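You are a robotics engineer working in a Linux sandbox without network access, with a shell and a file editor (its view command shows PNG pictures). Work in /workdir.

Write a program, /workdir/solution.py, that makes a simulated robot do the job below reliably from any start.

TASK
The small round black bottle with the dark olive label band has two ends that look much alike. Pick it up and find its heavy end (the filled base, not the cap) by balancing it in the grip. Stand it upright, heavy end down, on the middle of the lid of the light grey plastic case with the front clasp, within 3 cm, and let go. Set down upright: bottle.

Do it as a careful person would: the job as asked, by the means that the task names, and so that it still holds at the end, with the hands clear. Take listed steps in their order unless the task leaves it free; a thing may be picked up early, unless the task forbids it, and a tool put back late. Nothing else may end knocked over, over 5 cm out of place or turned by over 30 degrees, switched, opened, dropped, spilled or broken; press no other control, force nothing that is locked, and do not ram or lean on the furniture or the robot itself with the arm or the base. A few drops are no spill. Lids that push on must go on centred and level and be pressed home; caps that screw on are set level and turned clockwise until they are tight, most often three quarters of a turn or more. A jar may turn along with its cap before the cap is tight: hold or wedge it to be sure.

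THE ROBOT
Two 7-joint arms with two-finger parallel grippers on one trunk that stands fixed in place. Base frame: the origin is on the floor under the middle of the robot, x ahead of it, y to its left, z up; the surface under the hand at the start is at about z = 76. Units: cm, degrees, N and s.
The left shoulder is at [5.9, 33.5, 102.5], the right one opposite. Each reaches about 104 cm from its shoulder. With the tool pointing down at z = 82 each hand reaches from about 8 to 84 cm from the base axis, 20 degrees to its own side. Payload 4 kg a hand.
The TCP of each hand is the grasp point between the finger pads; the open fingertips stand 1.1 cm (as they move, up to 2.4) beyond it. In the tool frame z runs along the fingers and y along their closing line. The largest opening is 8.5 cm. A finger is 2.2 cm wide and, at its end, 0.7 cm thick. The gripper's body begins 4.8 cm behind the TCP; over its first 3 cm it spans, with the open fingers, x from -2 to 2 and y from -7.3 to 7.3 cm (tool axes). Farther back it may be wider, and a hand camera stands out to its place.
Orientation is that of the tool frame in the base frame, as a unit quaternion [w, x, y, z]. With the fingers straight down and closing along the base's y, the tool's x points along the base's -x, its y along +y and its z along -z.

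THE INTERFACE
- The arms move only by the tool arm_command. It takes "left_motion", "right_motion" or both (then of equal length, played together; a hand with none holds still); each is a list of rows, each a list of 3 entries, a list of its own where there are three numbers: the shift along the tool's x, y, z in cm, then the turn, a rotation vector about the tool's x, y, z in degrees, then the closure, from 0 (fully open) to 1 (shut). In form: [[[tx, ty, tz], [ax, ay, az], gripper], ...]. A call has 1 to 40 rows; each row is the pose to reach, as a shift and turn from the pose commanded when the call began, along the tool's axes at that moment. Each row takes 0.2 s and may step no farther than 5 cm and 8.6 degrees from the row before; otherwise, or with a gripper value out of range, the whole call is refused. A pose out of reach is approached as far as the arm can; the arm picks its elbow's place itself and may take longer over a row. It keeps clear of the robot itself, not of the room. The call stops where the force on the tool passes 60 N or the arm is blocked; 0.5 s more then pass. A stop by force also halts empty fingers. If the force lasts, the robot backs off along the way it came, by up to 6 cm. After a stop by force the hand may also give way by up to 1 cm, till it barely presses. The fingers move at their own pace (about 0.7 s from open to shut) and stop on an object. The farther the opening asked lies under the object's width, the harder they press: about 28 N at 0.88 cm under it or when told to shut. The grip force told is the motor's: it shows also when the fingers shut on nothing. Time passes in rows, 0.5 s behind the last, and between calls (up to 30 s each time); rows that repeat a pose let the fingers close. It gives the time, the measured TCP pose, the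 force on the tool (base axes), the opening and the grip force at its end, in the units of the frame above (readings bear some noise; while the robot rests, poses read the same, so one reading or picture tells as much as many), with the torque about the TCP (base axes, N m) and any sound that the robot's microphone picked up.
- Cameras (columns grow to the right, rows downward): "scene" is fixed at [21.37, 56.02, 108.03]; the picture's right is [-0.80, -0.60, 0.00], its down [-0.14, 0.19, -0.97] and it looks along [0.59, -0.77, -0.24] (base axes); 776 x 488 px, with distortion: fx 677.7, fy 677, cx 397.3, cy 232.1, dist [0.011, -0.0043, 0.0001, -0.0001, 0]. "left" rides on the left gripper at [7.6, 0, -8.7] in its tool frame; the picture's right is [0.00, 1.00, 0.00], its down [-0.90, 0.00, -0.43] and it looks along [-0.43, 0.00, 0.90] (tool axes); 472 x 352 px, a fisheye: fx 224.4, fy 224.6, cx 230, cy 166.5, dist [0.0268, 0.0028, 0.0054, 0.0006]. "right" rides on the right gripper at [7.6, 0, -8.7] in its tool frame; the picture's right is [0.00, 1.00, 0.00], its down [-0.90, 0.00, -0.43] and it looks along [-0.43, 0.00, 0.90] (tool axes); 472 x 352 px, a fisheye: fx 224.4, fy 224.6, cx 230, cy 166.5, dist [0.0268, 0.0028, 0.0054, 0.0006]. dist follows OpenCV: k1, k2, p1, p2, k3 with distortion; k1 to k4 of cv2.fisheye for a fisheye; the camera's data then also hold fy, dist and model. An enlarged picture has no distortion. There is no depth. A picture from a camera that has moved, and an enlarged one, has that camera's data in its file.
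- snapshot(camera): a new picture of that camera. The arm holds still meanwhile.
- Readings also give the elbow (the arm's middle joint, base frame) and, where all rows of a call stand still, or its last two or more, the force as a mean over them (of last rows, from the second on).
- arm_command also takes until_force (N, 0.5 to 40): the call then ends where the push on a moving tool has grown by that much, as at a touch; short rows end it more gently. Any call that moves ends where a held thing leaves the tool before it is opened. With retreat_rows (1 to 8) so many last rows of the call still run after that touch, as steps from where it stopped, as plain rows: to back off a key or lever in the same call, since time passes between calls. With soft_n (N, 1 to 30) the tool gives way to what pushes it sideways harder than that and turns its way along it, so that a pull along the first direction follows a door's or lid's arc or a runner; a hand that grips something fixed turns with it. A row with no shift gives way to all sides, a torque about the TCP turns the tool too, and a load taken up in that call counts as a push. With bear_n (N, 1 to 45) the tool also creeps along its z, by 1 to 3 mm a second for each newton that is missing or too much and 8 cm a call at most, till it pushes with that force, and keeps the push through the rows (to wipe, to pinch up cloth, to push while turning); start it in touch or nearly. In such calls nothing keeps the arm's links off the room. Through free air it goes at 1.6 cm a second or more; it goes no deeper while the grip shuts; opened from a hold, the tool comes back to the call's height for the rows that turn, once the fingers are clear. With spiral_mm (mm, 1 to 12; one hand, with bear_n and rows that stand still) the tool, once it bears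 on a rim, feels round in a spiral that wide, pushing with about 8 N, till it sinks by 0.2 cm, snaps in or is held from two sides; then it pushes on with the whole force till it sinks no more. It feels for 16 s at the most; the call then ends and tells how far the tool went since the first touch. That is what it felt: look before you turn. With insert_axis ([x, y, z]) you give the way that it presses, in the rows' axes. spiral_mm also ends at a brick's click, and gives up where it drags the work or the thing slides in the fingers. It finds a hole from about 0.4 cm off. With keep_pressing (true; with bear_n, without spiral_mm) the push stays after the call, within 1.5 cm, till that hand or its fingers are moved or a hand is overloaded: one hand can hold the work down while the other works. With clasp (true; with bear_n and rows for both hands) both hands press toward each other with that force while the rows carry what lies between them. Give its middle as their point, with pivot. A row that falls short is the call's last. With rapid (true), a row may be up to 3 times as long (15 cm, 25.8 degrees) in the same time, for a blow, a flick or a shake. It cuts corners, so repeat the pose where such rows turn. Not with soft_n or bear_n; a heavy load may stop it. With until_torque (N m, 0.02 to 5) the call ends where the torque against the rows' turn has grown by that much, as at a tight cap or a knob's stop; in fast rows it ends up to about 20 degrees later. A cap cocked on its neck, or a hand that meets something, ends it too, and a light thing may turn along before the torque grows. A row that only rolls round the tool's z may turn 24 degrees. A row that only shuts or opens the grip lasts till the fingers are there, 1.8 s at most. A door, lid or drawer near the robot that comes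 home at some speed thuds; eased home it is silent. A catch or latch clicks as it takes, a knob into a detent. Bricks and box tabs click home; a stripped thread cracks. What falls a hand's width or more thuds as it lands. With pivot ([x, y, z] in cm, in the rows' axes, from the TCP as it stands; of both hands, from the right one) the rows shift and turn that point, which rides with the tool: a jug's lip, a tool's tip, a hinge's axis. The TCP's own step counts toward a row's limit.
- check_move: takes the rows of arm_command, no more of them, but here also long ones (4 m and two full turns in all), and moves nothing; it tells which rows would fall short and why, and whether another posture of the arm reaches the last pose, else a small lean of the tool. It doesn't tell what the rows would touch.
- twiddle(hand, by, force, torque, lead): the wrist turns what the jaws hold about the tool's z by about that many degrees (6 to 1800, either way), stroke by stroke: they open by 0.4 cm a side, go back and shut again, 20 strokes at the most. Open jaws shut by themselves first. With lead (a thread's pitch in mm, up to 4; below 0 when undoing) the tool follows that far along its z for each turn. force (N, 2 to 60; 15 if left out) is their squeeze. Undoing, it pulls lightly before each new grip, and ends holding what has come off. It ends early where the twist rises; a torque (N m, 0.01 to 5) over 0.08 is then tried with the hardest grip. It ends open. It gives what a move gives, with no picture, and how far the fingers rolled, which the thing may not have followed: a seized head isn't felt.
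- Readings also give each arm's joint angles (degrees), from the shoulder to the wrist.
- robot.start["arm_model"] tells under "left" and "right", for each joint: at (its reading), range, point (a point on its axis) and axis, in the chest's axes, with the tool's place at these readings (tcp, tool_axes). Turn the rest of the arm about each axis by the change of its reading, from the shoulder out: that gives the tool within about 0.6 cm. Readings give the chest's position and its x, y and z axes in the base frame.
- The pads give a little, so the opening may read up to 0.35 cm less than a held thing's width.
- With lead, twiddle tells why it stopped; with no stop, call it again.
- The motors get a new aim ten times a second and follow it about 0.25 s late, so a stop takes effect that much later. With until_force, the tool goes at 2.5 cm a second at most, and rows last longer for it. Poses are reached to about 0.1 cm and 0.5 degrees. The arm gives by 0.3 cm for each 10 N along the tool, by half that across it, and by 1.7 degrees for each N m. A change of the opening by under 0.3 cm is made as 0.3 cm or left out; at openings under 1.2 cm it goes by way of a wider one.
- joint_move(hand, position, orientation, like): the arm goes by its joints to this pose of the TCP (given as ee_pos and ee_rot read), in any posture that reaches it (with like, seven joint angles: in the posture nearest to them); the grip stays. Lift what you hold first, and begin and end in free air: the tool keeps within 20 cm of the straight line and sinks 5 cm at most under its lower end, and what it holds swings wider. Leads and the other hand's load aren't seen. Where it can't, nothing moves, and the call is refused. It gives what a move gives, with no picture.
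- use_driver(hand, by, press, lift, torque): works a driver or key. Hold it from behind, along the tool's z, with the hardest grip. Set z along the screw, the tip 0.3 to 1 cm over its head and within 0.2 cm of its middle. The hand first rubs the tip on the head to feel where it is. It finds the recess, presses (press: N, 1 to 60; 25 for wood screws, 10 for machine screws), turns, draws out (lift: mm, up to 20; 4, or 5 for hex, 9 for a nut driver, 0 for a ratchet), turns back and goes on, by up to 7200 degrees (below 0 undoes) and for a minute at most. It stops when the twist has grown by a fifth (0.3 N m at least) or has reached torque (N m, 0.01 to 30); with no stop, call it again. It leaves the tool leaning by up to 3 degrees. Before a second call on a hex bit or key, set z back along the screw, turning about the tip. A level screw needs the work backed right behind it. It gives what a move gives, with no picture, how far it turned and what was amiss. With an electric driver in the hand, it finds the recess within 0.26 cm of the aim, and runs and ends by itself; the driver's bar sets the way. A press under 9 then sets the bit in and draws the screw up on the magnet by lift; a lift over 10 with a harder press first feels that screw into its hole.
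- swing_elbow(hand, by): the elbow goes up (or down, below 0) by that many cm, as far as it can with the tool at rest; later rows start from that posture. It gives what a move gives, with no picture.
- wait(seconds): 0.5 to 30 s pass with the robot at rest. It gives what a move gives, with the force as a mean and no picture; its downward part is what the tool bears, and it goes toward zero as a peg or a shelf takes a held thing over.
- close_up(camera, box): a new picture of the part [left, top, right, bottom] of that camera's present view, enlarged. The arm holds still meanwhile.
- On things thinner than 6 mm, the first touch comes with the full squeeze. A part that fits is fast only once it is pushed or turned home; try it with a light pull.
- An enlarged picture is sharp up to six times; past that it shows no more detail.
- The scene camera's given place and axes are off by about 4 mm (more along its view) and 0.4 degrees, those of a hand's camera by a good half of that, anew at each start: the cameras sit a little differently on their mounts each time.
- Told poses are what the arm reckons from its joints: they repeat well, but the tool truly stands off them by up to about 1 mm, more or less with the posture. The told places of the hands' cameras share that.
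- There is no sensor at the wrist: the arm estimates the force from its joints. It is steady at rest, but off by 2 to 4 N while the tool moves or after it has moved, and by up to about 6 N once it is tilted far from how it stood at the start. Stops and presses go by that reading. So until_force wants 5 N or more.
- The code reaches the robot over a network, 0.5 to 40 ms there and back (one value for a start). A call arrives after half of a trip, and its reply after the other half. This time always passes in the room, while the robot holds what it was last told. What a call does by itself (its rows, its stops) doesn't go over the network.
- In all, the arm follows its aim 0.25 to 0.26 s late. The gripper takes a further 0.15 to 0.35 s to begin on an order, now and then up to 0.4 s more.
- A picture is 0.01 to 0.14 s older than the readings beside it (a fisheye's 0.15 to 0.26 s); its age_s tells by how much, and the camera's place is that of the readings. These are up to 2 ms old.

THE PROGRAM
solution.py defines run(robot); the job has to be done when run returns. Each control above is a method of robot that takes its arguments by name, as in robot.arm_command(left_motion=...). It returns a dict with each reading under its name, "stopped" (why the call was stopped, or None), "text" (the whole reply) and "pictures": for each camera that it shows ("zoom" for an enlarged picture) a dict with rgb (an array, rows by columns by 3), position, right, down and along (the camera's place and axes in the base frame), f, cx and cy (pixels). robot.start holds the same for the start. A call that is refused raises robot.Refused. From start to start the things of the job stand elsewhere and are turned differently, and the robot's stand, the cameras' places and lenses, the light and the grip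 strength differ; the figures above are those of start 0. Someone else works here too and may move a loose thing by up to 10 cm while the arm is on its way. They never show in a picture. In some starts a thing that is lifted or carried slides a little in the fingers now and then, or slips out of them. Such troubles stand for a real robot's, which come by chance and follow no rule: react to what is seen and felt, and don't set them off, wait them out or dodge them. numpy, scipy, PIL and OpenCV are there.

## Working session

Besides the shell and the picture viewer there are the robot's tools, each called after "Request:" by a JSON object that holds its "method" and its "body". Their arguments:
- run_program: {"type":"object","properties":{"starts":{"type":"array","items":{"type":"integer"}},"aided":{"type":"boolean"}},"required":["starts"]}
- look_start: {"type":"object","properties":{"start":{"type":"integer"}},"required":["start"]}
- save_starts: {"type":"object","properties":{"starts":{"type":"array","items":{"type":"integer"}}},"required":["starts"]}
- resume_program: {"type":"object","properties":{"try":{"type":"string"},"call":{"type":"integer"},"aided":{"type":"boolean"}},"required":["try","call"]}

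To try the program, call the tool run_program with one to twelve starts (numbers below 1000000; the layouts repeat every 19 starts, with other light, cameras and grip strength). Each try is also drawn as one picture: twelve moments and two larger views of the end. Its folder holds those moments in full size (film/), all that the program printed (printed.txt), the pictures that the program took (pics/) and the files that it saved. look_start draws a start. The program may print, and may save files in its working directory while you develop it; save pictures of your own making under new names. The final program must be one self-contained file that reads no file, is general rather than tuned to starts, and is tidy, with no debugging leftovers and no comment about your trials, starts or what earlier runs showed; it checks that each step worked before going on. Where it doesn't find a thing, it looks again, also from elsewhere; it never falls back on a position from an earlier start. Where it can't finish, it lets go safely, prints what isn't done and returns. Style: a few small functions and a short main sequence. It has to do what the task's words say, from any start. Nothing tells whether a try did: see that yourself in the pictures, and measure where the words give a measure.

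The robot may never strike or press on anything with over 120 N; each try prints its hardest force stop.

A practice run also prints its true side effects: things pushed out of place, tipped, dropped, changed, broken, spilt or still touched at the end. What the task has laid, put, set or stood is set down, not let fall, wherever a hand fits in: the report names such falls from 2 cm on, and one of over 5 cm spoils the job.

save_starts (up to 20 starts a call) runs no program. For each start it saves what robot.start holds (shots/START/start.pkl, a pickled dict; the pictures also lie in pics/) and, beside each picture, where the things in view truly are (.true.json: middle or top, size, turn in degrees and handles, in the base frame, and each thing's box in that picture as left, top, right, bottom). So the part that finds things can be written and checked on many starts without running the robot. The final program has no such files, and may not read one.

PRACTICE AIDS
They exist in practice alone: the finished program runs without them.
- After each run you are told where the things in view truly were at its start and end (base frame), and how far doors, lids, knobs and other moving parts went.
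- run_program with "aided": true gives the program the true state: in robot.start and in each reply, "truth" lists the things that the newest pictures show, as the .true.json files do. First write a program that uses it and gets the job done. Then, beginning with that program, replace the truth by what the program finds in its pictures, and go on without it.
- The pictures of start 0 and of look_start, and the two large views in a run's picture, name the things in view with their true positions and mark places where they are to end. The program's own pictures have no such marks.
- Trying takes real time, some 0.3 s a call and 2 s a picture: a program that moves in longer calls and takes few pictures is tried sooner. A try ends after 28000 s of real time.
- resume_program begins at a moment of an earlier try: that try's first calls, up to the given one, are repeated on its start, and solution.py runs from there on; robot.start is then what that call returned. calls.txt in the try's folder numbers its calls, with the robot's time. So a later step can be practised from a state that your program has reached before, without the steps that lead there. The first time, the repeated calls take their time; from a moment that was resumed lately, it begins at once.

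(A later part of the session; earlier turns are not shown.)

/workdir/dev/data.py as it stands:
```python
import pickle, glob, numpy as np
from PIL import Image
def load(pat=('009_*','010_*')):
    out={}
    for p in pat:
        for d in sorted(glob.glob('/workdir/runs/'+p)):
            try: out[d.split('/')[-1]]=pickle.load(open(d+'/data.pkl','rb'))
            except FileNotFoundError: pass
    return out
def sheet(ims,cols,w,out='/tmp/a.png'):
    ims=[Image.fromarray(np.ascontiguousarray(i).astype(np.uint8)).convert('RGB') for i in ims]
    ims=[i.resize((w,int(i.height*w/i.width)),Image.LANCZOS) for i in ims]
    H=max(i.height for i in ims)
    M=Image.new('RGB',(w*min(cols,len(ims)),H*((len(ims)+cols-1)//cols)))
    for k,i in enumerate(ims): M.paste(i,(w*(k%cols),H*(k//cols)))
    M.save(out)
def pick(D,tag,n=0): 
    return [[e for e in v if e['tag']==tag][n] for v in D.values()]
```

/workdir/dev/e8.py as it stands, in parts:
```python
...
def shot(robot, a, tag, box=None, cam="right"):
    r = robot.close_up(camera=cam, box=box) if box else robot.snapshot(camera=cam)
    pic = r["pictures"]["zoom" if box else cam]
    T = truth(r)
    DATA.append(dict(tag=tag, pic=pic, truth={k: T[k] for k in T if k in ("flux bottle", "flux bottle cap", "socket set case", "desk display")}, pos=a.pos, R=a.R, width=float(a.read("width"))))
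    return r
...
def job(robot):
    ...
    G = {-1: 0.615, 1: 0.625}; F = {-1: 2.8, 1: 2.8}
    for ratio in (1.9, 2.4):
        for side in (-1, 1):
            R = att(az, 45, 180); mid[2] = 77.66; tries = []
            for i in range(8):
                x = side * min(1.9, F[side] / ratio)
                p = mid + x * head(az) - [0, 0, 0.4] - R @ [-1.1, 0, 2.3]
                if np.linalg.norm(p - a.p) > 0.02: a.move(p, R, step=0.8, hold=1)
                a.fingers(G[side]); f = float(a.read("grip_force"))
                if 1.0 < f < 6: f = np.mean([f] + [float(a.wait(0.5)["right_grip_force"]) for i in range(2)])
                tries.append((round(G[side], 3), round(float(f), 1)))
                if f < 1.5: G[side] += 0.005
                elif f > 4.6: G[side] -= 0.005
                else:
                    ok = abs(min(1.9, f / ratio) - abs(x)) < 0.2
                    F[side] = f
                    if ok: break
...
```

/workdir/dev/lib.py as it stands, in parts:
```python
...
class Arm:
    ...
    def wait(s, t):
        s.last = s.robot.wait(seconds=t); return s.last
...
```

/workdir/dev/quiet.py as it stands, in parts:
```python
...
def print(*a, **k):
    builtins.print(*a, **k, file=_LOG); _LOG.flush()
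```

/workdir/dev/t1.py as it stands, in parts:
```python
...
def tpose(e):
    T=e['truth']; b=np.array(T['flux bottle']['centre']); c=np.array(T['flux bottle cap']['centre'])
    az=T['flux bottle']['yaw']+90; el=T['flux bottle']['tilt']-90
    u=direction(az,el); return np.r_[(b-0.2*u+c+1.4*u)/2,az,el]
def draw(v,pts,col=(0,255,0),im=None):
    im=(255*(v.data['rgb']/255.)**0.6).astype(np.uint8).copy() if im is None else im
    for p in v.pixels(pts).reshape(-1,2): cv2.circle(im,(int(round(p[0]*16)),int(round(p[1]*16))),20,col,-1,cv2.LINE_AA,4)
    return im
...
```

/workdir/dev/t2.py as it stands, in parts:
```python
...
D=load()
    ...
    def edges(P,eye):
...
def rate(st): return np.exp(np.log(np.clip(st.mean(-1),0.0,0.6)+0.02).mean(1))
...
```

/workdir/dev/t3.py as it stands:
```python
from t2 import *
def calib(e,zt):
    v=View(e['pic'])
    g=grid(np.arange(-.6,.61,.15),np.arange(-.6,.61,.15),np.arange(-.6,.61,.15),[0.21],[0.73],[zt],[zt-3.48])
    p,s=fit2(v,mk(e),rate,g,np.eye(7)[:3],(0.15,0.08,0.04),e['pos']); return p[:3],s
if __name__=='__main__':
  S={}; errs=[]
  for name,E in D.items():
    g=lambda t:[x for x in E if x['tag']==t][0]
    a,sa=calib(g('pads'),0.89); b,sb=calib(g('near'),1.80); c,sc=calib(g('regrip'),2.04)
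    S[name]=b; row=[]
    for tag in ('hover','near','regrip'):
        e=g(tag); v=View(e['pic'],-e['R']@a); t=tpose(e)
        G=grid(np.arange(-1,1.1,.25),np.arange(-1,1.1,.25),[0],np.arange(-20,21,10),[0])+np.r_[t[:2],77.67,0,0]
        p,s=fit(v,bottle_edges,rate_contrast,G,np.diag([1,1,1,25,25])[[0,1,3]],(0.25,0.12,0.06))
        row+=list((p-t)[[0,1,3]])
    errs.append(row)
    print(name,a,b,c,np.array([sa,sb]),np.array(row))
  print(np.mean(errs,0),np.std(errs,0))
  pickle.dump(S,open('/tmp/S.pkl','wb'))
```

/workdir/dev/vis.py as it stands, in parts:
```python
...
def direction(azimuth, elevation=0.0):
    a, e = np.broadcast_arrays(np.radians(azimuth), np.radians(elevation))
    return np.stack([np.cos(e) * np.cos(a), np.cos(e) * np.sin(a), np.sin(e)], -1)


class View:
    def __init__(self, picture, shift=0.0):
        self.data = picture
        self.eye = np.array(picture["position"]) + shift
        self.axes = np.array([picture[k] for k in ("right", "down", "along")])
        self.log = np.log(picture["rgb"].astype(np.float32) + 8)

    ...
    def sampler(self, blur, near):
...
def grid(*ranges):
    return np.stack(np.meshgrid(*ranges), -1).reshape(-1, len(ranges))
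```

View /tmp/a.png

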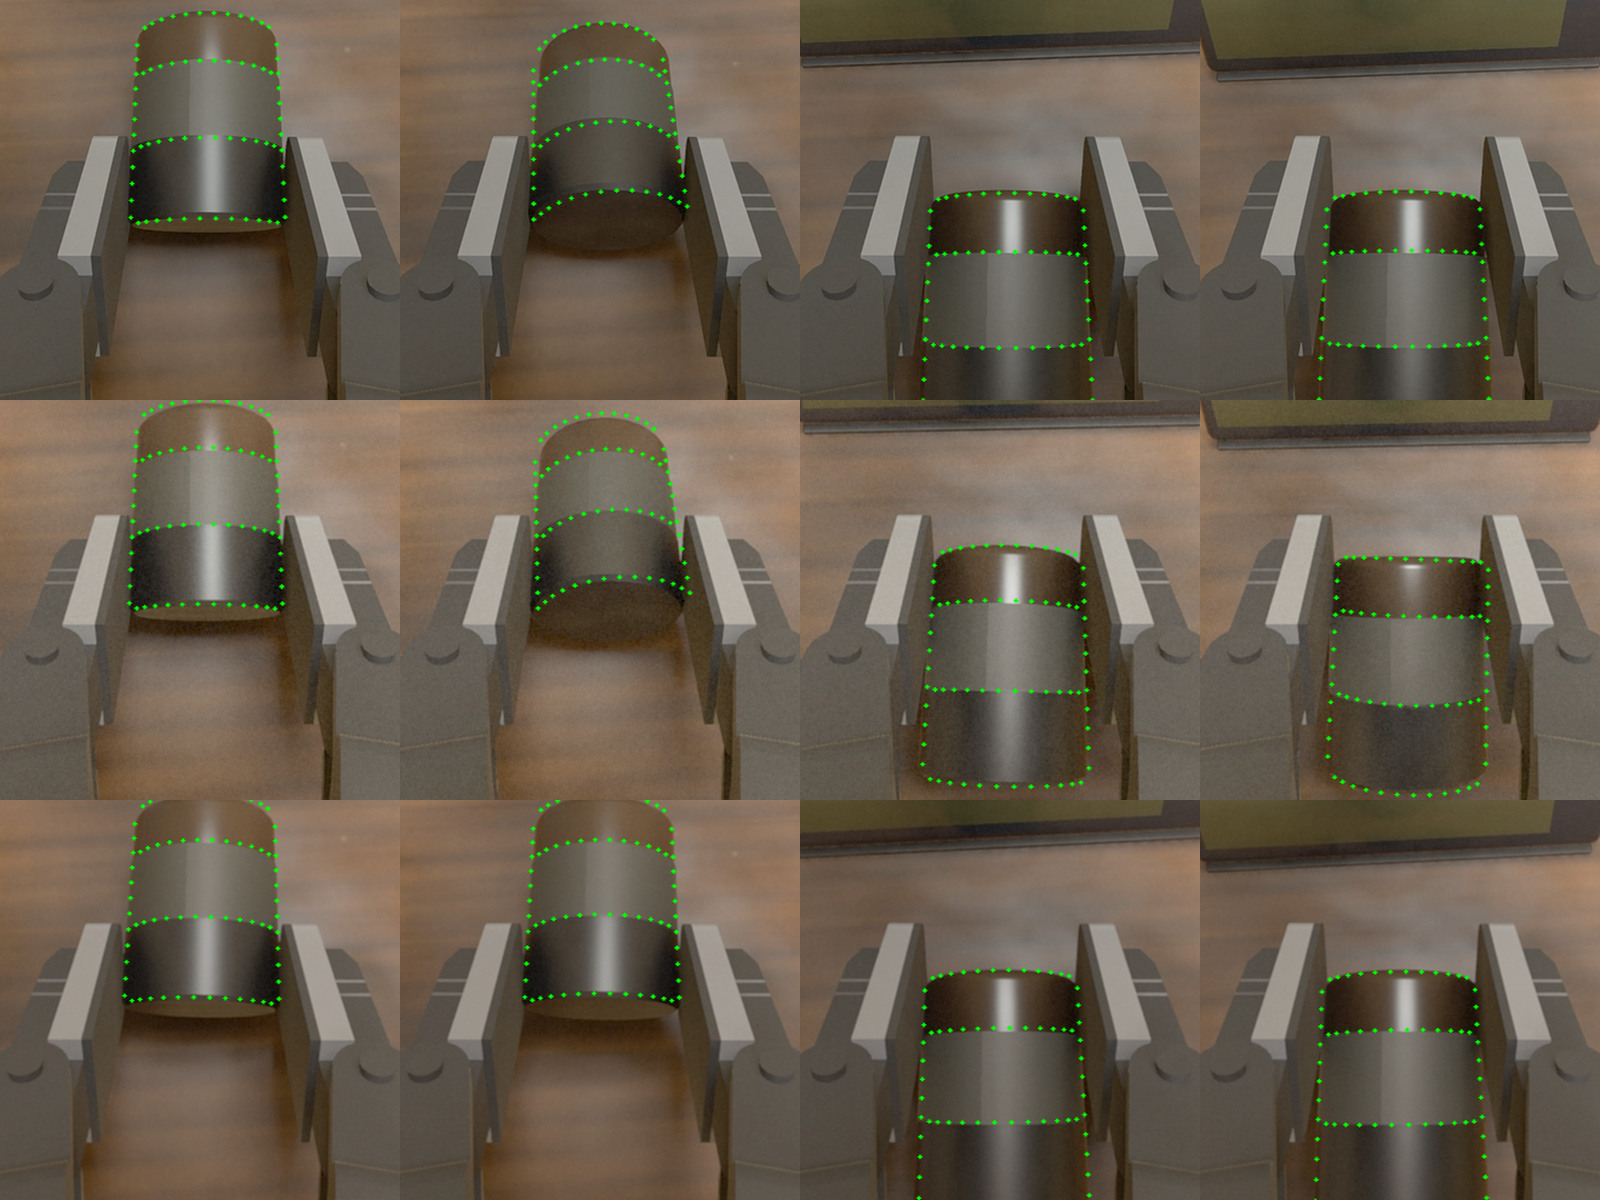

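```bash
cd /workdir/dev; cat > t4.py <<'E'
from t3 import *
S=pickle.load(open('/tmp/S.pkl','rb'))
import functools
def score(view,edges,rate,poses,width):
    sample=view.sampler(0.6*width,poses[:,:3].mean(0)); p,n=edges(poses,view.eye)
    return rate((sample(p+width*n)-sample(p-width*n)).mean(2))
res=[]
for name,E in D.items():
    for i,e in enumerate(E):
        if e['tag']!='pinch': continue
        e2=E[i+1]; t=tpose(e); t2=tpose(e2); row=[t2[4]-t[4],t2[2]-t[2]]
        h=direction(t[3]); 
        v=View(e['pic'],-e['R']@S[name]); v2=View(e2['pic'],-e['R']@S[name])
        G=np.r_[t[:2],77.67,t[3],-1]+grid(np.arange(-.5,.51,.1),np.arange(-.5,.51,.1),[0],[0],[0])
        p0,s0=fit(v,bottle_edges,rate_contrast,G,np.diag([1,1,1,25,25])[[0,1,3]],(0.12,0.06))
        x=(e['pos']+e['R']@[-1.1,0,2.3]-p0[:3])@h; row+=[x,(p0-t)[:3]@h]
        for sides,w in ((False,0.08),(True,0.08),(False,0.12)):
            ed=functools.partial(bottle_edges,sides=sides)
            th,dr,yw=grid(np.arange(-30,31,1.5),np.arange(0,1.3,.1),[-5,-2.5,0,2.5,5]).T
            G=np.c_[p0[:3]+x*h-x*direction(p0[3]+yw,th)+np.outer(1.2-dr,UP),p0[3]+yw,p0[4]+th]
            sc=score(v2,ed,rate_contrast,G,w); k=sc.argmax()
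            row+=[th[k],dr[k],sc[k]]
        res.append(row)
res=np.array(res); print(res[np.argsort(res[:,0])])
for o in (4,7,10):
    d=res[:,o]-res[:,0]; print(d.mean(),d.std(),abs(d).max())
E
python t4.py
```

```text
[[-23.     0.72  -0.67  -0.08 -22.5    0.5    0.42 -22.5    0.5    0.48 -22.5    0.5    0.49]
 [-23.     0.72  -0.82   0.02 -22.5    0.3    0.43 -22.5    0.3    0.56 -22.5    0.3    0.48]
 [-20.     0.65  -1.11   0.05 -19.5    0.7    0.44 -18.     0.7    0.5  -18.     0.7    0.5 ]
 [-19.     0.55  -1.61   0.09 -18.     0.3    0.4  -18.     0.3    0.53 -18.     0.3    0.46]
 [-19.     0.81  -0.78   0.07 -22.5    0.1    0.45 -22.5    0.1    0.53 -19.5    0.2    0.5 ]
 [-19.     0.71  -0.91  -0.02 -21.     0.4    0.45 -21.     0.4    0.53 -18.     0.4    0.51]
 [-19.     0.55  -1.53   0.12 -16.5    0.4    0.43 -16.5    0.4    0.53 -16.5    0.4    0.5 ]
 [-18.     0.56  -1.65  -0.06 -16.5    0.5    0.4  -16.5    0.4    0.48 -16.5    0.5    0.46]
 [-17.     0.63  -1.9    0.02 -18.     0.     0.43 -18.     0.     0.56 -18.     0.     0.48]
 [-17.     0.78  -1.01   0.   -16.5    0.2    0.46 -16.5    0.2    0.52 -16.5    0.2    0.53]
 [-17.     0.63  -1.93   0.06 -16.5    0.1    0.43 -16.5    0.1    0.54 -16.5    0.1    0.49]
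 [-10.     1.    -0.95  -0.03 -12.     0.1    0.48 -12.     0.1    0.51 -12.     0.1    0.53]
 [ -9.     0.91  -1.19   0.05  -7.5    0.3    0.51  -7.5    0.3    0.6   -7.5    0.3    0.57]
 [ -9.     0.91  -1.25   0.07  -9.     0.2    0.53  -9.     0.2    0.63  -9.     0.2    0.57]
 [ -9.     1.01  -1.01  -0.02  -9.     0.2    0.53  -9.     0.2    0.56  -9.     0.2    0.57]
 [ -8.     0.97  -1.14   0.09  -6.     0.2    0.54  -6.     0.2    0.54  -6.     0.2    0.59]
 [ -4.     1.01  -1.27  -0.1   -3.     0.2    0.56  -3.     0.2    0.59  -3.     0.2    0.59]
 [ -4.     1.06  -1.43  -0.07  -4.5    0.     0.56  -4.5    0.     0.66  -4.5    0.     0.58]
 [ -3.     1.02  -1.94  -0.07  -1.5    0.     0.5   -1.5    0.     0.63  -1.5    0.     0.52]
 [ -3.     1.12  -1.03   0.07  -3.     0.     0.6   -3.     0.     0.64  -3.     0.     0.63]
 [ -2.     1.13  -1.38  -0.06  -1.5    0.2    0.57   0.     0.1    0.64  -1.5    0.1    0.6 ]
 [  0.     1.25   1.12  -0.03  -1.5    0.     0.79  -1.5    0.     0.65  -1.5    0.     0.83]
 [  0.     1.15   1.3   -0.03  -1.5    0.1    0.82  -1.5    0.     0.61  -3.     0.1    0.86]
 [  0.     1.15   1.11  -0.07  -3.     0.1    0.82  -1.5    0.     0.65  -1.5    0.     0.84]
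 [  0.     1.2    0.63  -0.06   1.5    0.     0.7    1.5    0.     0.5    1.5    0.     0.73]
 [  0.     1.25   1.2    0.01   1.5    0.     0.77   1.5    0.     0.64   1.5    0.     0.79]
 [  0.     1.25   1.21   0.09   0.     0.     0.78   0.     0.     0.49   0.     0.     0.79]
 [  0.     1.1   -0.94   0.04  -1.5    0.3    0.6   -1.5    0.3    0.66  -1.5    0.3    0.61]
 [  0.     1.25   1.96   0.01   1.5    0.     0.89   1.5    0.     0.58   1.5    0.     0.93]
 [  0.     1.25   1.44   0.04  -1.5    0.1    0.73  -1.5    0.     0.62  -1.5    0.1    0.77]
 [  0.     1.2    1.82  -0.    -1.5    0.     0.88  -1.5    0.     0.64  -1.5    0.     0.93]
 [  0.     1.2    1.04   0.04  -1.5    0.1    0.7   -1.5    0.     0.6   -1.5    0.2    0.74]
 [  0.     1.15   1.85  -0.03  -1.5    0.1    0.77  -1.5    0.     0.54  -1.5    0.1    0.81]
 [  0.     1.25   1.7   -0.14  -1.5    0.2    0.8   -1.5    0.1    0.64  -1.5    0.2    0.82]
 [  0.     1.25   1.37  -0.03  -1.5    0.1    0.78  -1.5    0.     0.6   -1.5    0.1    0.8 ]
 [  0.     1.15   1.67  -0.04   1.5    0.1    0.76   1.5    0.1    0.6    1.5    0.1    0.79]
 [  0.     1.2    1.96  -0.07  -1.5    0.2    0.84  -1.5    0.2    0.61  -1.5    0.2    0.88]
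 [  2.     1.17   1.35   0.04  -1.5    0.1    0.84  -1.5    0.     0.61  -1.5    0.1    0.89]
 [  2.     1.17   1.19   0.08   0.     0.3    0.72   0.     0.2    0.58   0.     0.3    0.75]
 [  3.     1.13   1.47   0.04   3.     0.1    0.85   4.5    0.     0.62   3.     0.1    0.89]
 [  4.     1.19   1.48   0.04   1.5    0.     0.82   1.5    0.     0.59   1.5    0.     0.84]
 [  6.     0.96   1.52   0.01   4.5    0.1    0.88   4.5    0.     0.56   4.5    0.1    0.93]
 [  7.     1.07   1.35   0.08   3.     0.2    0.78   3.     0.     0.62   3.     0.2    0.88]
 [ 11.     0.91   1.51  -0.03   9.     0.1    0.82   9.     0.1    0.63   9.     0.1    0.92]
 [ 19.     0.6    1.43   0.04  18.     0.8    0.53  18.     1.     0.43  18.     0.8    0.58]]
-0.5222222222222223 1.60539214854729 4.0
-0.3888888888888889 1.6629588385661962 4.0
-0.35555555555555557 1.5727619803751554 4.0
```

```bash
mkdir -p /workdir/dev && cd /workdir/dev && cat > core.py <<'E'
"""Find the heavy end of the small black bottle by balancing it in the grip, then stand it on the grey case.

Lengths are in cm, angles in degrees, forces in N. An attitude of the hand is (heading, lean, roll): lean 0
points the fingers down, roll 180 puts the camera on top. A pose of the bottle is (x, y, z, azimuth, elevation)
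of its middle and axis; the rings on its side tell the axis from its reverse. A pose of the case is (x, y, z, yaw).
"""
import cv2
import numpy as np
from numpy.linalg import norm
from scipy.spatial.transform import Rotation
from scipy.special import expit

UP = np.array([0.0, 0.0, 1.0])
TABLE, LID = 76.0, 80.0
CASE_HALF = np.array([6.2, 4.7])
RADIUS, HALF_LENGTH = 1.67, 2.2
RINGS = np.array([-2.18, -0.6, 1.05, 2.15])     # the bottle's ends and the label's edges, along its axis

SHOULDER = np.array([5.9, -33.5])
SEAT = np.array([0.0, 0.0, 1.45])               # the bottle's middle in a firm grip (tool frame)
CORNER = np.array([-1.1, 0.0, 2.3])             # the pads' lowest corner in a light pinch (tool frame)
OPEN, HALF_OPEN, AJAR, SHUT = 0.0, 0.35, 0.55, 1.0
LEAN = 45
TRIAL_LIFT = 1.2
CARRY_HEIGHT = LID + HALF_LENGTH + 1.5
LOOKOUTS = {"right": [((49, -4, 95), 0), ((52, -22, 95), 0), ((48, 10, 98), 15), ((40, -12, 98), 0)],
            "left": [((52, 32, 95), -45), ((62, 38, 98), -70), ((44, 30, 100), -20)]}


class Trouble(Exception):
    """A step did not work out."""


def unit(vectors):
    return vectors / norm(vectors, axis=-1, keepdims=True)


def direction(azimuth, elevation=0.0):
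    a, e = np.broadcast_arrays(np.radians(azimuth), np.radians(elevation))
    return np.stack([np.cos(e) * np.cos(a), np.cos(e) * np.sin(a), np.sin(e)], -1)


def wrap(angle, period=360):
    return (angle + period / 2) % period - period / 2


def grid(*ranges):
    return np.stack(np.meshgrid(*ranges), -1).reshape(-1, len(ranges))


def turn_of(attitude):
    heading, lean, roll = attitude
    return Rotation.from_euler("ZYZ", [heading, 180 - lean, roll], degrees=True)


# ---------------------------------------------------------------- the arm

class Hand:
    """One arm with its gripper and camera; place and turn are the pose last commanded."""

    def __init__(self, robot, side):
        self.robot, self.side, self.reply = robot, side, robot.start
        self.place, self.turn = self.measured()
        self.attitude, self.closure, self.camera_error = np.zeros(3), OPEN, np.zeros(3)

    def read(self, name):
        return np.array(self.reply[f"{self.side}_{name}"], float)

    def measured(self):
        return self.read("ee_pos"), Rotation.from_quat(np.roll(self.read("ee_rot"), -1))

    def holds(self):
        return self.closure > AJAR and self.read("width") > 2.5

    def fingers(self, closure):
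        self.closure = closure
        self.reply = self.robot.arm_command(**{f"{self.side}_motion": [[[0, 0, 0], [0, 0, 0], closure]]})

    def squeeze(self):
        readings = [self.read("grip_force")]
        for _ in range(2):
            self.reply = self.robot.wait(seconds=0.5)
            readings.append(self.read("grip_force"))
        return np.mean(readings)

    def glide(self, place, attitude=None, step=3.0, **limits):
        """Go straight to a pose. Return why the arm stopped short, or None."""
        start, goal = np.r_[self.place, self.attitude], np.r_[place, self.attitude if attitude is None else attitude]
        count = int(max(norm((goal - start)[:3]) / step, abs(goal - start)[3:].sum() / 7)) + 1
        path = np.linspace(start, goal, count + 1)[[*range(1, count + 1), -1]]
        for part in np.array_split(path, len(path) // 24 + 1):
            back = self.turn.inv()
            motion = {f"{self.side}_motion": [
                [back.apply(pose[:3] - self.place).tolist(),
                 (back * turn_of(pose[3:])).as_rotvec(degrees=True).tolist(), self.closure] for pose in part]}
            if "every row is in reach" not in self.robot.check_move(**motion)["text"]:
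                return "the pose is out of reach"
            self.reply = self.robot.arm_command(**motion, **limits)
            if self.reply["stopped"]:
                self.place, self.turn = self.measured()
                self.attitude = min(part[:, 3:], key=lambda a: (self.turn.inv() * turn_of(a)).magnitude())
                return self.reply["stopped"]
            self.place, self.attitude, self.turn = part[-1, :3], part[-1, 3:], turn_of(part[-1, 3:])
        return None

    def move(self, place, attitude=None, step=3.0, **limits):
        stopped = self.glide(place, attitude, step, **limits)
        if stopped:
            raise Trouble(f"a move ended early ({stopped})")

    def look(self):
        self.view = View(self.robot.snapshot(camera=self.side)["pictures"][self.side], self.turn.apply(self.camera_error))
        return self.view

    def look_at(self, place, radius=5.0):
        """An enlarged picture of what lies round a place."""
        view = self.look()
        size = np.array(view.log.shape[1::-1])
        half = np.clip(radius * view.data["f"] / norm(place - view.eye), 40, size.min() / 2)
        middle = np.clip(view.pixels(place), half, size - half)
        box = np.r_[middle - half, middle + half].astype(int).tolist()
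        return View(self.robot.close_up(camera=self.side, box=box)["pictures"]["zoom"], self.turn.apply(self.camera_error))


# ---------------------------------------------------------------- seeing

class View:
    """A picture, read at places in the room."""

    def __init__(self, picture, camera_error):
        self.data = picture
        self.eye = np.array(picture["position"]) + camera_error
        self.axes = np.array([picture[name] for name in ("right", "down", "along")])
        self.log = np.log(picture["rgb"].astype(np.float32) + 8)

    def pixels(self, points):
        rays, data = (points - self.eye) @ self.axes.T, self.data
        if data.get("model") == "fisheye":
            off_axis = norm(rays[..., :2], axis=-1, keepdims=True) + 1e-9
            angle = np.arctan2(off_axis, rays[..., 2:])
            scale = angle * np.polyval([*data["dist"][::-1], 1], angle ** 2) / off_axis
        else:
            scale = 1 / np.maximum(rays[..., 2:], 0.1)
        return rays[..., :2] * scale * [data["f"], data.get("fy", data["f"])] + [data["cx"], data["cy"]]

    def colours(self, points, blur):
        """Log colours at points (fewer than 32767 groups of them), blurred over so many cm."""
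        sigma = blur * self.data["f"] / norm(points.reshape(-1, 3).mean(0) - self.eye)
        image = cv2.GaussianBlur(self.log, (0, 0), max(sigma, 0.6))
        pixels = self.pixels(points).astype(np.float32).reshape(len(points), -1, 2)
        return cv2.remap(image, pixels, None, cv2.INTER_LINEAR, borderMode=cv2.BORDER_REPLICATE).reshape(points.shape)

    def contrast(self, outline, poses, width):
        """For each pose, how clearly all edges of a thing's outline show: their steps' geometric mean."""
        points, inward = outline(poses, self.eye)
        steps = self.colours(points + width * inward, 0.6 * width) - self.colours(points - width * inward, 0.6 * width)
        return np.exp(np.log(norm(steps.mean(2), axis=-1) + 0.02).mean(1))

    def fit(self, outline, poses, freedom, widths):
        """The pose that shows best, and its contrast: a search that narrows round the best guesses."""
        random = np.random.default_rng(0)
        for width, spread in grid(widths, [1.0, 0.6, 0.3]).reshape(3, -1, 2).swapaxes(0, 1).reshape(-1, 2):
            scores = self.contrast(outline, poses, width)
            best = poses[np.argsort(-scores)[:15]]
            trials = np.repeat(best, 25, 0)
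            poses = np.vstack([best, trials + random.normal(size=trials.shape) * freedom * width * spread])
        return best[0], scores.max()


def bottle_outline(poses, eye):
    """Points on the near halves of the bottle's rings and on its two flanks, with the ways across them."""
    middle, axis = poses[:, None, None, :3], direction(poses[:, 3], poses[:, 4])[:, None, None]
    side = np.cross(axis, eye - middle)
    sine = np.minimum(RADIUS / norm(side, axis=-1, keepdims=True), 1)
    side = unit(side)
    front = np.cross(side, axis)
    around = np.radians(np.linspace(-58, 58, 12))[:, None]
    rings = RINGS[:, None, None] * axis + RADIUS * (np.cos(around) * front + np.sin(around) * side)
    outward = sine * front + np.array([-1, 1])[:, None, None] * np.sqrt(1 - sine ** 2) * side
    flanks = np.linspace(-2, 2, 12)[:, None] * axis + RADIUS * outward
    across = [np.broadcast_to(axis, rings.shape), np.broadcast_to(-outward, flanks.shape)]
    return middle + np.concatenate([rings, flanks], 1), np.concatenate(across, 1)


def case_outline(poses, eye):
    """Points on the case's silhouette: the foot of the walls that face the camera and the top of the others."""
    outward = direction(poses[:, 3, None, None] + 90.0 * np.arange(4)[:, None])
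    walls = poses[:, None, None, :3] + np.tile(CASE_HALF, 2)[:, None, None] * outward
    facing = ((eye - walls) * outward).sum(-1, keepdims=True) > 0
    along = np.tile(CASE_HALF[::-1], 2)[:, None, None] * np.linspace(-0.8, 0.8, 12)[:, None]
    points = walls + along * np.cross(UP, outward) - np.where(facing, LID - TABLE - 0.3, 0.3) * UP
    return points, np.broadcast_to(-outward, points.shape)


def calibrate(hand):
    """Measure how far the camera is off its told place, by the light strips on the open fingers."""
    place, turn = hand.measured()
    inner, outer = hand.read("width") / 2 + np.array([0.21, 0.73])
    corners = np.array([[[1.1, sign * inner, -2.59], [1.1, sign * outer, -2.59], [1.1, sign * outer, 0.89],
                         [1.1, sign * inner, 0.89]] for sign in (-1, 1)]) @ turn.as_matrix().T
    runs = (np.roll(corners, -1, 1) - corners).reshape(8, 1, 3)
    points = place + corners.reshape(8, 1, 3) + np.linspace(0.12, 0.88, 8)[:, None] * runs
    across = unit(np.cross(runs, turn.apply([1, 0, 0])))

    def outline(shifts, eye):
        return points + (shifts - place)[:, None, None], across

    steps = np.linspace(-0.6, 0.6, 9)
    seen, _ = hand.look_at(place, 6.5).fit(outline, place + grid(steps, steps, steps), 1, (0.15, 0.08, 0.04))
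    hand.camera_error = hand.camera_error + turn.inv().apply(place - seen)


def from_lookouts(hand, name, search):
    """Search from one lookout after another until the thing is seen."""
    for place, heading in LOOKOUTS[hand.side]:
        hand.move(place, (heading, LEAN, 180))
        found = search()
        if found is not None:
            return found
    raise Trouble(f"the {name} is not to be seen")


def find_case(hand):
    def search():
        guesses = grid(np.arange(50.0, 92), np.arange(-15.0, 32), [LID], np.arange(0, 180, 15))
        case, contrast = hand.look().fit(case_outline, guesses, [1, 1, 0, 10], (0.8, 0.4, 0.2))
        return case if contrast > 0.5 else None
    return from_lookouts(hand, "case", search)


def ground_under(places, case):
    offsets = (places[..., :2] - case[:2]) @ direction(case[3] + np.array([0, 90]))[:, :2].T
    return np.where((abs(offsets) < CASE_HALF).all(-1), LID, TABLE)


def dark_spots(view, case):
    """Places on the table and the lid where something dark, of the bottle's size, has a lighter surround."""
    places = grid(np.arange(42, 92, 0.5), np.arange(-42, 36, 0.5), [RADIUS])
    places[:, 2] += ground_under(places, case)
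    sight = unit(places - view.eye)[:, None]
    side, circle = unit(np.cross(sight, UP)), direction(np.arange(0, 360, 30))
    surround = places[:, None] + 3.4 * (circle[:, :1] * side + circle[:, 1:2] * np.cross(sight, side))
    darkness = np.percentile(view.colours(surround, 0.4)[..., 0], 25, axis=1) - view.colours(places, 0.8)[:, 0]
    for _ in range(4):
        spot = places[darkness.argmax()]
        darkness[norm(places - spot, axis=1) < 3] = -np.inf
        yield spot


def bottle_near(hand, place, case):
    """The bottle's pose, lying or standing, if an enlarged picture shows it near this place."""
    view, ground, steps = hand.look_at(place), ground_under(place, case), np.linspace(-2.1, 2.1, 15)
    half_turn = np.arange(0, 180, 15)
    postures = [([RADIUS], half_turn, [0]), ([RADIUS], half_turn - 180, [0]),
                ([HALF_LENGTH], [0], [90]), ([HALF_LENGTH], [0], [-90])]
    fits = [view.fit(bottle_outline, grid(steps, steps, *posture) + [*place[:2], ground, 0, 0],
                     [1, 1, 0, 25, 0], (0.25, 0.12, 0.06)) for posture in postures]
    bottle, contrast = max(fits, key=lambda fit: fit[1])
    return bottle if contrast > 0.3 else None


def find_bottle(hand, case):
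    def search():
        poses = (bottle_near(hand, spot, case) for spot in dark_spots(hand.look(), case))
        return next((pose for pose in poses if pose is not None), None)
    return from_lookouts(hand, "bottle", search)


def look_again(hand, bottle, case):
    """The lying bottle's pose from close by; it has to be about where it was."""
    seen = bottle_near(hand, bottle[:3], case)
    if seen is None or stands(seen) or norm(seen[:3] - bottle[:3]) > 1.5 or abs(wrap(seen[3] - bottle[3])) > 20:
        raise Trouble("the bottle is no longer where it was")
    return seen


def stands(bottle):
    return abs(bottle[4]) > 45


def ahead(place):
    """The heading at which the right hand works best at a place."""
    x, y = place[:2] - SHOULDER
    return np.degrees(np.arctan2(y, x)) - 20


def lengthwise(bottle):
    """The attitude with the fingers leaning along the lying bottle, away from the robot."""
    return ahead(bottle) + wrap(bottle[3] - ahead(bottle), 180), LEAN, 180


# ---------------------------------------------------------------- handling

def seat_at(place, attitude):
    return place[:3] - turn_of(attitude).apply(SEAT)


def hover(hand, bottle, attitude):
    hand.fingers(HALF_OPEN)
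    hand.move(seat_at(bottle, attitude) + 4.5 * UP, attitude)


def carry(hand, place, attitude, step=2.0):
    hand.move(seat_at(place, attitude), attitude, step)
    if not hand.holds():
        raise Trouble("the bottle is not in the fingers")


def pick_up(hand, bottle, case, attitude, turned):
    """Grip the bottle firmly, lift it, turn the hand to a new attitude and rise clear of the lid."""
    hover(hand, bottle, attitude)
    if not stands(bottle):
        bottle = look_again(hand, bottle, case)
    hand.move(seat_at(bottle, attitude), step=0.5, until_force=12)
    hand.fingers(SHUT)
    carry(hand, bottle[:3] + 3.2 * UP, attitude, step=0.5)
    place = bottle[:3] + 3.2 * UP - 2 * direction(attitude[0])
    carry(hand, place, turned)
    carry(hand, np.r_[place[:2], max(place[2], CARRY_HEIGHT)], turned)


def set_down(hand):
    """Lower what is held until it rests, then open and rise clear."""
    for _ in range(4):
        height = hand.place[2]
        if hand.holds():
            hand.glide(np.r_[hand.place[:2], TABLE + 2], step=0.12, until_force=6)
        if height - hand.place[2] < 0.2:
            break
    hand.fingers(HALF_OPEN)
    hand.glide(hand.place + 6 * UP, step=1.5)


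def lay_out(hand, bottle, case, far_end, spot):
    """Take one step toward having the bottle lie on a free spot, with the given end away from the robot."""
    heading = ahead(spot)
    if stands(bottle):
        attitude, turned = (ahead(bottle), LEAN, 180), (heading, LEAN, 0)
    elif norm(bottle[:2] - SHOULDER) > 68:
        attitude, turned = lengthwise(bottle), (heading, LEAN, 180)
    else:
        swing = wrap(bottle[3] + 90 - 90 * far_end - heading)
        attitude, turned = (heading, 0, -swing % 180), (heading, 0, 180 * (swing > 0))
    pick_up(hand, bottle, case, attitude, turned)
    carry(hand, np.r_[spot[:2], CARRY_HEIGHT], turned)
    set_down(hand)


def stand_on_lid(hand, watcher, bottle, case):
    """A roll of the leaning hand by half a turn brings the lying bottle's far end to the bottom."""
    attitude = (ahead(bottle), LEAN, 180) if stands(bottle) else lengthwise(bottle)
    roll = 180 if stands(bottle) else 0
    pick_up(hand, bottle, case, attitude, (attitude[0], LEAN, roll))
    attitude = (ahead(case), LEAN, roll)
    carry(hand, np.r_[case[:2], CARRY_HEIGHT] - 8 * direction(attitude[0]), attitude)
    for _ in range(4):
        case = find_case(watcher)
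        over_lid = np.r_[case[:2], CARRY_HEIGHT]
        if norm(seat_at(over_lid, attitude) - hand.place) < 0.7:
            return set_down(hand)
        carry(hand, over_lid, attitude)
    raise Trouble("the case keeps moving")


# ---------------------------------------------------------------- balancing

def judge(trials):
    """The heavy end (1 along the bottle's axis, -1 against it, 0 not yet sure) and the squeeze needed per cm.

    A pinched bottle tips where its centre of mass is too far from the pinch for the squeeze. Both the centre's
    place and the pads' friction are unknown, so all pairs of them are weighed against the trials.
    """
    centre, need = grid(np.r_[-0.6:-0.15:0.05, 0.2:0.65:0.05], np.arange(1.4, 3.25, 0.1)).T
    belief = np.ones(len(centre))
    for lever, squeeze, tipped in trials:
        tips = expit((abs(lever - centre) - squeeze / need) / 0.12)
        belief *= 0.04 + 0.92 * (tips if tipped else 1 - tips)
    lead = np.average(np.sign(centre), weights=belief)
    return int(np.sign(lead)) * (abs(lead) > 0.998), np.average(need, weights=belief)


def pinch_lightly(hand, bottle, side, need, habit):
    """Pinch with the pads' corners, so far to one side of the middle that an even bottle would be about to tip.

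    Return the squeeze, or None if no light one was had. The habit keeps the closure and lever for the next time.
    """
    attitude = lengthwise(bottle)
    for _ in range(8):
        pivot = bottle[:3] + side * habit["lever"] * direction(bottle[3]) - 0.4 * UP
        place = pivot - turn_of(attitude).apply(CORNER)
        if norm(place - hand.place) > 0.02:
            hand.move(place, attitude, step=0.5, until_force=12)
        hand.fingers(habit["closure"])
        squeeze = hand.squeeze()
        if 1.2 < squeeze < 4.8:
            lever, habit["lever"] = habit["lever"], np.clip(squeeze / need, 0.7, 1.8)
            if abs(lever - habit["lever"]) < 0.22:
                return squeeze
        else:
            habit["closure"] += 0.005 if squeeze <= 1.2 else -0.005
        hand.fingers(AJAR)
    return None


def lift_and_watch(hand, bottle, lever):
    """Lift the pinched bottle a little and put it back. Return how far its axis swung up and the pinch slid."""
    rest = hand.place
    hand.move(rest + TRIAL_LIFT * UP, step=0.15)
    swing, slide, yaw = grid(np.arange(-30, 31, 1.5), np.arange(0, TRIAL_LIFT + 0.05, 0.1), np.linspace(-5, 5, 5)).T
    pivots = bottle[:3] + lever * direction(bottle[3]) + np.outer(TRIAL_LIFT - slide, UP)
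    poses = np.c_[pivots - lever * direction(bottle[3] + yaw, swing), bottle[3] + yaw, swing]
    best = hand.look_at(bottle[:3] + TRIAL_LIFT * UP).contrast(bottle_outline, poses, 0.08).argmax()
    hand.move(rest, step=0.25)
    return swing[best], slide[best]


def balance(hand, bottle, case, trials):
    """Hang the bottle from light pinches on either side of its middle in turn, and add the outcomes to trials."""
    habits = {side: {"closure": 0.62, "lever": 1.2} for side in (-1, 1)}
    hover(hand, bottle, lengthwise(bottle))
    for side in (-1, 1) * 6:
        heavy, need = judge(trials)
        if heavy:
            break
        bottle = look_again(hand, bottle, case)
        squeeze = pinch_lightly(hand, bottle, side, need, habits[side])
        if squeeze:
            bottle = look_again(hand, bottle, case)
            lever = (hand.place + hand.turn.apply(CORNER) - bottle[:3]) @ direction(bottle[3])
            swing, slide = lift_and_watch(hand, bottle, lever)
            tipped = side * swing > 4
            if tipped or slide < 0.6:
                trials.append((lever, squeeze, tipped))
                print(f"Pinched {lever:+.1f} cm from the middle with {squeeze:.1f} N: swung by {swing:+.0f} degrees.")
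        hand.fingers(0.5)
    hand.fingers(HALF_OPEN)
    hand.move(hand.place + 4 * UP)


# ---------------------------------------------------------------- the job

def points_away(bottle, end):
    """Whether the bottle lies with this end (0: either) toward where the leaning fingers can point."""
    cosine = direction(*bottle[3:]) @ direction(ahead(bottle) + 10)
    return (end * cosine if end else abs(cosine)) > 0.7


def free_spot(bottle):
    """A place beside the bottle's, near enough to be reached with the fingers straight down."""
    offset = bottle[:2] - SHOULDER
    return SHOULDER + unit(offset) * min(norm(offset) - 2, 66)


def run(robot):
    hand, watcher = Hand(robot, "right"), Hand(robot, "left")
    trials, spot = [], None
    for _ in range(16):
        try:
            case = find_case(watcher)
            if spot is None:
                hand.move(LOOKOUTS["right"][0][0], (0, LEAN, 180))
                calibrate(hand)
            bottle = find_bottle(hand, case)
            spot = free_spot(bottle) if spot is None else spot
            heavy, _ = judge(trials)
            upright = heavy * bottle[4] < -45
            if upright and norm(bottle[:2] - case[:2]) < 2:
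                print("Done: the bottle stands on its heavy end in the middle of the lid.")
                return
            if not (upright or points_away(bottle, heavy)):
                lay_out(hand, bottle, case, heavy or 1, spot)
            elif heavy:
                stand_on_lid(hand, watcher, bottle, case)
            else:
                balance(hand, bottle, case, trials)
        except Trouble as trouble:
            print(f"Starting over: {trouble}.")
            set_down(hand)
    print("Not done: the bottle is not known to stand on its heavy end on the lid.")
E
cat > t6.py <<'E'
from data import *; from core import *; import core, time
from t1 import tpose, draw
np.set_printoptions(precision=2, suppress=True, linewidth=200)
D=load(); S=pickle.load(open('/tmp/S.pkl','rb')); ims=[]
for name,E in D.items():
  for tag in ('survey','case','stood'):
    e=[x for x in E if x['tag']==tag][0]; v=View(e['pic'],-e['R']@S[name]); t0=time.time()
    guesses = grid(np.arange(50.0, 92), np.arange(-15.0, 32), [LID], np.arange(0, 180, 15))
    case,c=v.fit(case_outline, guesses, [1, 1, 0, 10], (0.8, 0.4, 0.2)); T=e['truth']['socket set case']; dt=time.time()-t0
    far=guesses[norm(guesses[:,:2]-T['centre'][:2],axis=1)>12]
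    c2=v.fit(case_outline, far, [1, 1, 0, 10], (0.8, 0.4, 0.2))
    print(name,tag,case[:2]-T['centre'][:2],round(wrap(case[3]-T['yaw'],90)),round(c,2),c2[0],round(c2[1],2),round(dt,1),end=' ')
    if tag=='survey':
        ims.append(draw(v,case_outline(case[None],v.eye)[0]))
        print([round(float(norm(s[:2]-tpose(e)[:2])),1) for s in dark_spots(v,case)],end='')
    print()
sheet(ims[:4],2,600)
E
python t6.py
```

```text
009_start0 survey [0.51 0.36] 0 0.83 [84.63 28.03 80.   46.93] 0.22 0.6 [19.1, 1.9, 31.7, 24.7]
009_start0 case [ 0.14 -0.09] 0 0.79 [ 49.92   7.93  80.   130.33] 0.3 0.5 
009_start0 stood [ 0.15 -0.08] 1 0.82 [58.47 12.78 80.    8.94] 0.27 0.6 
009_start13 survey [0.39 0.42] 0 0.75 [49.87 13.38 80.   95.37] 0.28 0.6 [23.9, 26.0, 37.3, 1.9]
009_start13 case [0.01 0.09] 0 0.72 [ 52.85   7.12  80.   126.64] 0.29 0.6 
009_start13 stood [-12.62   0.01] 3 0.24 [64.09 14.02 80.    0.45] 0.23 0.6 
010_start21 survey [0.37 0.17] 0 1.35 [81.7   8.6  80.   89.68] 0.32 0.5 [17.5, 1.8, 27.7, 22.9]
010_start21 case [ 0.2  -0.09] 0 0.89 [55.1  -0.58 80.   26.92] 0.21 0.6 
010_start21 stood [ 0.17 -0.07] 0 0.88 [52.01  2.59 80.   76.82] 0.32 0.6 
010_start23 survey [0.49 0.07] 0 1.13 [89.06 22.67 80.   38.59] 0.29 0.5 [17.0, 28.1, 1.5, 22.4]
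010_start23 case [ 0.22 -0.16] 0 0.96 [55.59 -2.19 80.   14.71] 0.26 0.4 
010_start23 stood [ 0.19 -0.23] 0 0.92 [ 54.08   1.14  80.   125.2 ] 0.31 0.4 
010_start24 survey [0.35 0.32] 0 1.1 [49.49 12.82 80.   78.09] 0.33 0.5 [23.9, 37.3, 26.2, 1.9]
010_start24 case [0.03 0.11] 1 0.81 [ 49.35   6.95  80.   127.08] 0.31 0.5 
010_start24 stood [0.07 0.05] 0 0.88 [60.81 13.56 80.    1.98] 0.22 0.6 
010_start25 survey [0.43 0.04] -1 1.15 [89.29 22.66 80.   38.51] 0.29 0.6 [18.0, 27.7, 1.5, 21.9]
010_start25 case [ 0.2  -0.05] -2 0.71 [53.32 -2.38 80.   29.81] 0.21 0.4 
010_start25 stood [0.2  0.04] -1 0.76 [ 49.49   1.04  80.   126.23] 0.29 0.5 
010_start26 survey [0.36 0.39] 0 1.16 [ 90.5   18.08  80.   100.71] 0.59 0.5 [13.0, 26.9, 18.3, 1.8]
010_start26 case [-0.05 -0.17] 0 1.0 [51.96  2.4  80.   21.12] 0.22 0.5 
010_start26 stood [-0.01 -0.08] 0 0.96 [52.02  9.12 80.    9.7 ] 0.26 0.4 
010_start27 survey [0.33 0.33] 0 0.86 [88.56 27.5  80.   43.3 ] 0.27 0.4 [17.2, 30.1, 1.5, 23.2]
010_start27 case [ 0.18 -0.02] 0 0.71 [56.73  3.54 80.   19.85] 0.22 0.5 
010_start27 stood [-11.85   1.4 ] 2 0.26 [ 60.53  12.49  80.   153.16] 0.26 0.5 
010_start28 survey [0.23 0.32] 0 0.98 [88.8  22.81 80.   38.84] 0.29 0.4 [17.0, 27.9, 1.8, 21.9]
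010_start28 case [-0.01 -0.14] 0 0.95 [55.79 -0.63 80.   26.48] 0.23 0.4 
010_start28 stood [ 0.01 -0.03] 1 0.9 [ 59.37   8.15  80.   149.99] 0.25 0.5 
010_start29 survey [0.27 0.15] -1 1.17 [88.69 27.58 80.   43.55] 0.28 0.6 [17.1, 2.0, 28.1, 22.6]
010_start29 case [ 0.03 -0.01] 0 0.76 [53.41  1.26 80.   19.6 ] 0.2 0.5 
010_start29 stood [2.91 4.44] -14 0.31 [55.58  8.66 80.    1.2 ] 0.24 0.5 
010_start30 survey [0.42 0.18] 0 0.84 [49.97 13.06 80.   88.57] 0.35 0.4 [22.7, 34.5, 29.1, 2.0]
010_start30 case [ 0.2  -0.01] 0 0.71 [ 53.6    4.    80.   124.65] 0.28 0.5 
010_start30 stood [-13.32   0.62] 26 0.21 [63.66  8.83 80.    4.61] 0.21 0.5 
010_start31 survey [0.43 0.2 ] 0 0.96 [ 79.22  27.74  80.   165.75] 0.32 0.4 [19.1, 1.9, 31.3, 24.7]
010_start31 case [ 0.02 -0.06] 0 0.79 [ 49.08   8.01  80.   132.14] 0.32 0.5 
010_start31 stood [-17.72  -4.84] -38 0.3 [ 54.49   9.45  80.   131.26] 0.3 0.5 
```

```bash
cd /workdir/dev; cat > t7.py <<'E'
from data import *; from core import *; import core, time
from t1 import tpose, draw
np.set_printoptions(precision=2, suppress=True, linewidth=200)
D=load(); S=pickle.load(open('/tmp/S.pkl','rb')); ims=[]
def spots(view,case,rad,blur,f):
    places = grid(np.arange(42, 92, 0.5), np.arange(-42, 36, 0.5), [RADIUS])
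    places[:, 2] += ground_under(places, case)
    sight = unit(places - view.eye)[:, None]
    side, circle = unit(np.cross(sight, UP)), direction(np.arange(0, 360, 30))
    surround = places[:, None] + rad * (circle[:, :1] * side + circle[:, 1:2] * np.cross(sight, side))
    d=f(view.colours(surround, 0.4),view.colours(places, blur))
    out=[]
    for _ in range(6):
        k=d.argmax(); spot = places[k]; out.append((spot,d[k]))
        d[norm(places - spot, axis=1) < 3] = -np.inf
    return out
F={'std1':lambda r,c:r[...,0].mean(1)-c[:,0]-1*r[...,0].std(1),
   'std2':lambda r,c:r[...,0].mean(1)-c[:,0]-2*r[...,0].std(1),
   'med':lambda r,c:np.percentile(r[...,0],25,axis=1)-c[:,0]-r[...,2].std(1),
   'ratio':lambda r,c:(np.percentile(r[...,0],25,axis=1)-c[:,0])/(r[...,2].std(1)+.2),
   'min':lambda r,c:r[...,0].min(1)-c[:,0]}
for fn,f in F.items():
  for rad,blur in ((3.4,0.8),(3.4,1.2),(4,1.2)):
    row=[]
    for name,E in D.items():
        e=[x for x in E if x['tag']=='survey'][0]; v=View(e['pic'],-e['R']@S[name]); T=e['truth']['socket set case']
        o=spots(v,np.r_[T['centre'][:2],80,T['yaw']],rad,blur,f); t=tpose(e)
        d=[norm(s[:2]-t[:2]) for s,_ in o]; k=int(np.argmin(d))
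        row.append([k if d[k]<3 else 9,*(o[k][0]-t[:3])[:2],o[k][1],max(x[1] for i,x in enumerate(o) if i!=k)])
    row=np.array(row); print(fn,rad,blur,row[:,0].astype(int),row[:,1:].mean(0),row[:,3].min())
E
python t7.py
```

```text
std1 3.4 0.8 [0 0 0 0 0 0 0 0 0 0 0 0] [-1.27  0.75  0.57  0.51] 0.5393383502960205
std1 3.4 1.2 [0 0 0 0 0 0 0 0 0 0 0 0] [-0.94  0.54  0.4   0.33] 0.3516281545162201
std1 4 1.2 [0 1 0 0 1 0 0 0 0 0 2 0] [-1.44  0.5   0.44  0.4 ] 0.3632315397262573
std2 3.4 0.8 [0 0 0 0 0 0 0 0 0 0 0 0] [-1.07  0.71  0.45  0.13] 0.39828070998191833
std2 3.4 1.2 [0 0 0 0 0 0 0 0 0 0 0 0] [-0.65  0.5   0.31 -0.01] 0.21368297934532166
std2 4 1.2 [0 0 0 0 0 0 0 0 0 0 0 0] [-1.36  0.46  0.32  0.04] 0.2134501039981842
med 3.4 0.8 [0 0 0 0 0 0 1 0 0 0 1 0] [-1.61  0.5   0.51  0.44] 0.46282511949539185
med 3.4 1.2 [0 0 0 0 0 0 0 0 0 0 0 0] [-1.32  0.33  0.33  0.22] 0.29366129636764526
med 4 1.2 [0 2 0 0 2 0 1 0 0 0 1 0] [-1.27  0.41  0.36  0.33] 0.2939820885658264
ratio 3.4 0.8 [0 0 0 0 0 0 0 0 0 0 0 0] [-1.48  0.58  1.93  1.4 ] 1.756211519241333
ratio 3.4 1.2 [0 0 0 0 0 0 0 0 0 0 0 0] [-0.9   0.21  1.42  1.04] 1.2902696132659912
ratio 4 1.2 [0 0 0 0 0 0 0 0 0 0 0 0] [-1.19  0.41  1.5   1.21] 1.2743926048278809
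min 3.4 0.8 [0 0 0 0 0 0 0 0 0 0 0 0] [-1.07  0.75  0.49  0.24] 0.4426581859588623
min 3.4 1.2 [0 0 0 0 0 0 0 0 0 0 0 0] [-0.69  0.5   0.35  0.11] 0.2368760108947754
min 4 1.2 [0 0 0 0 0 0 0 0 0 0 0 0] [-1.44  0.54  0.37  0.15] 0.22546672821044922
```

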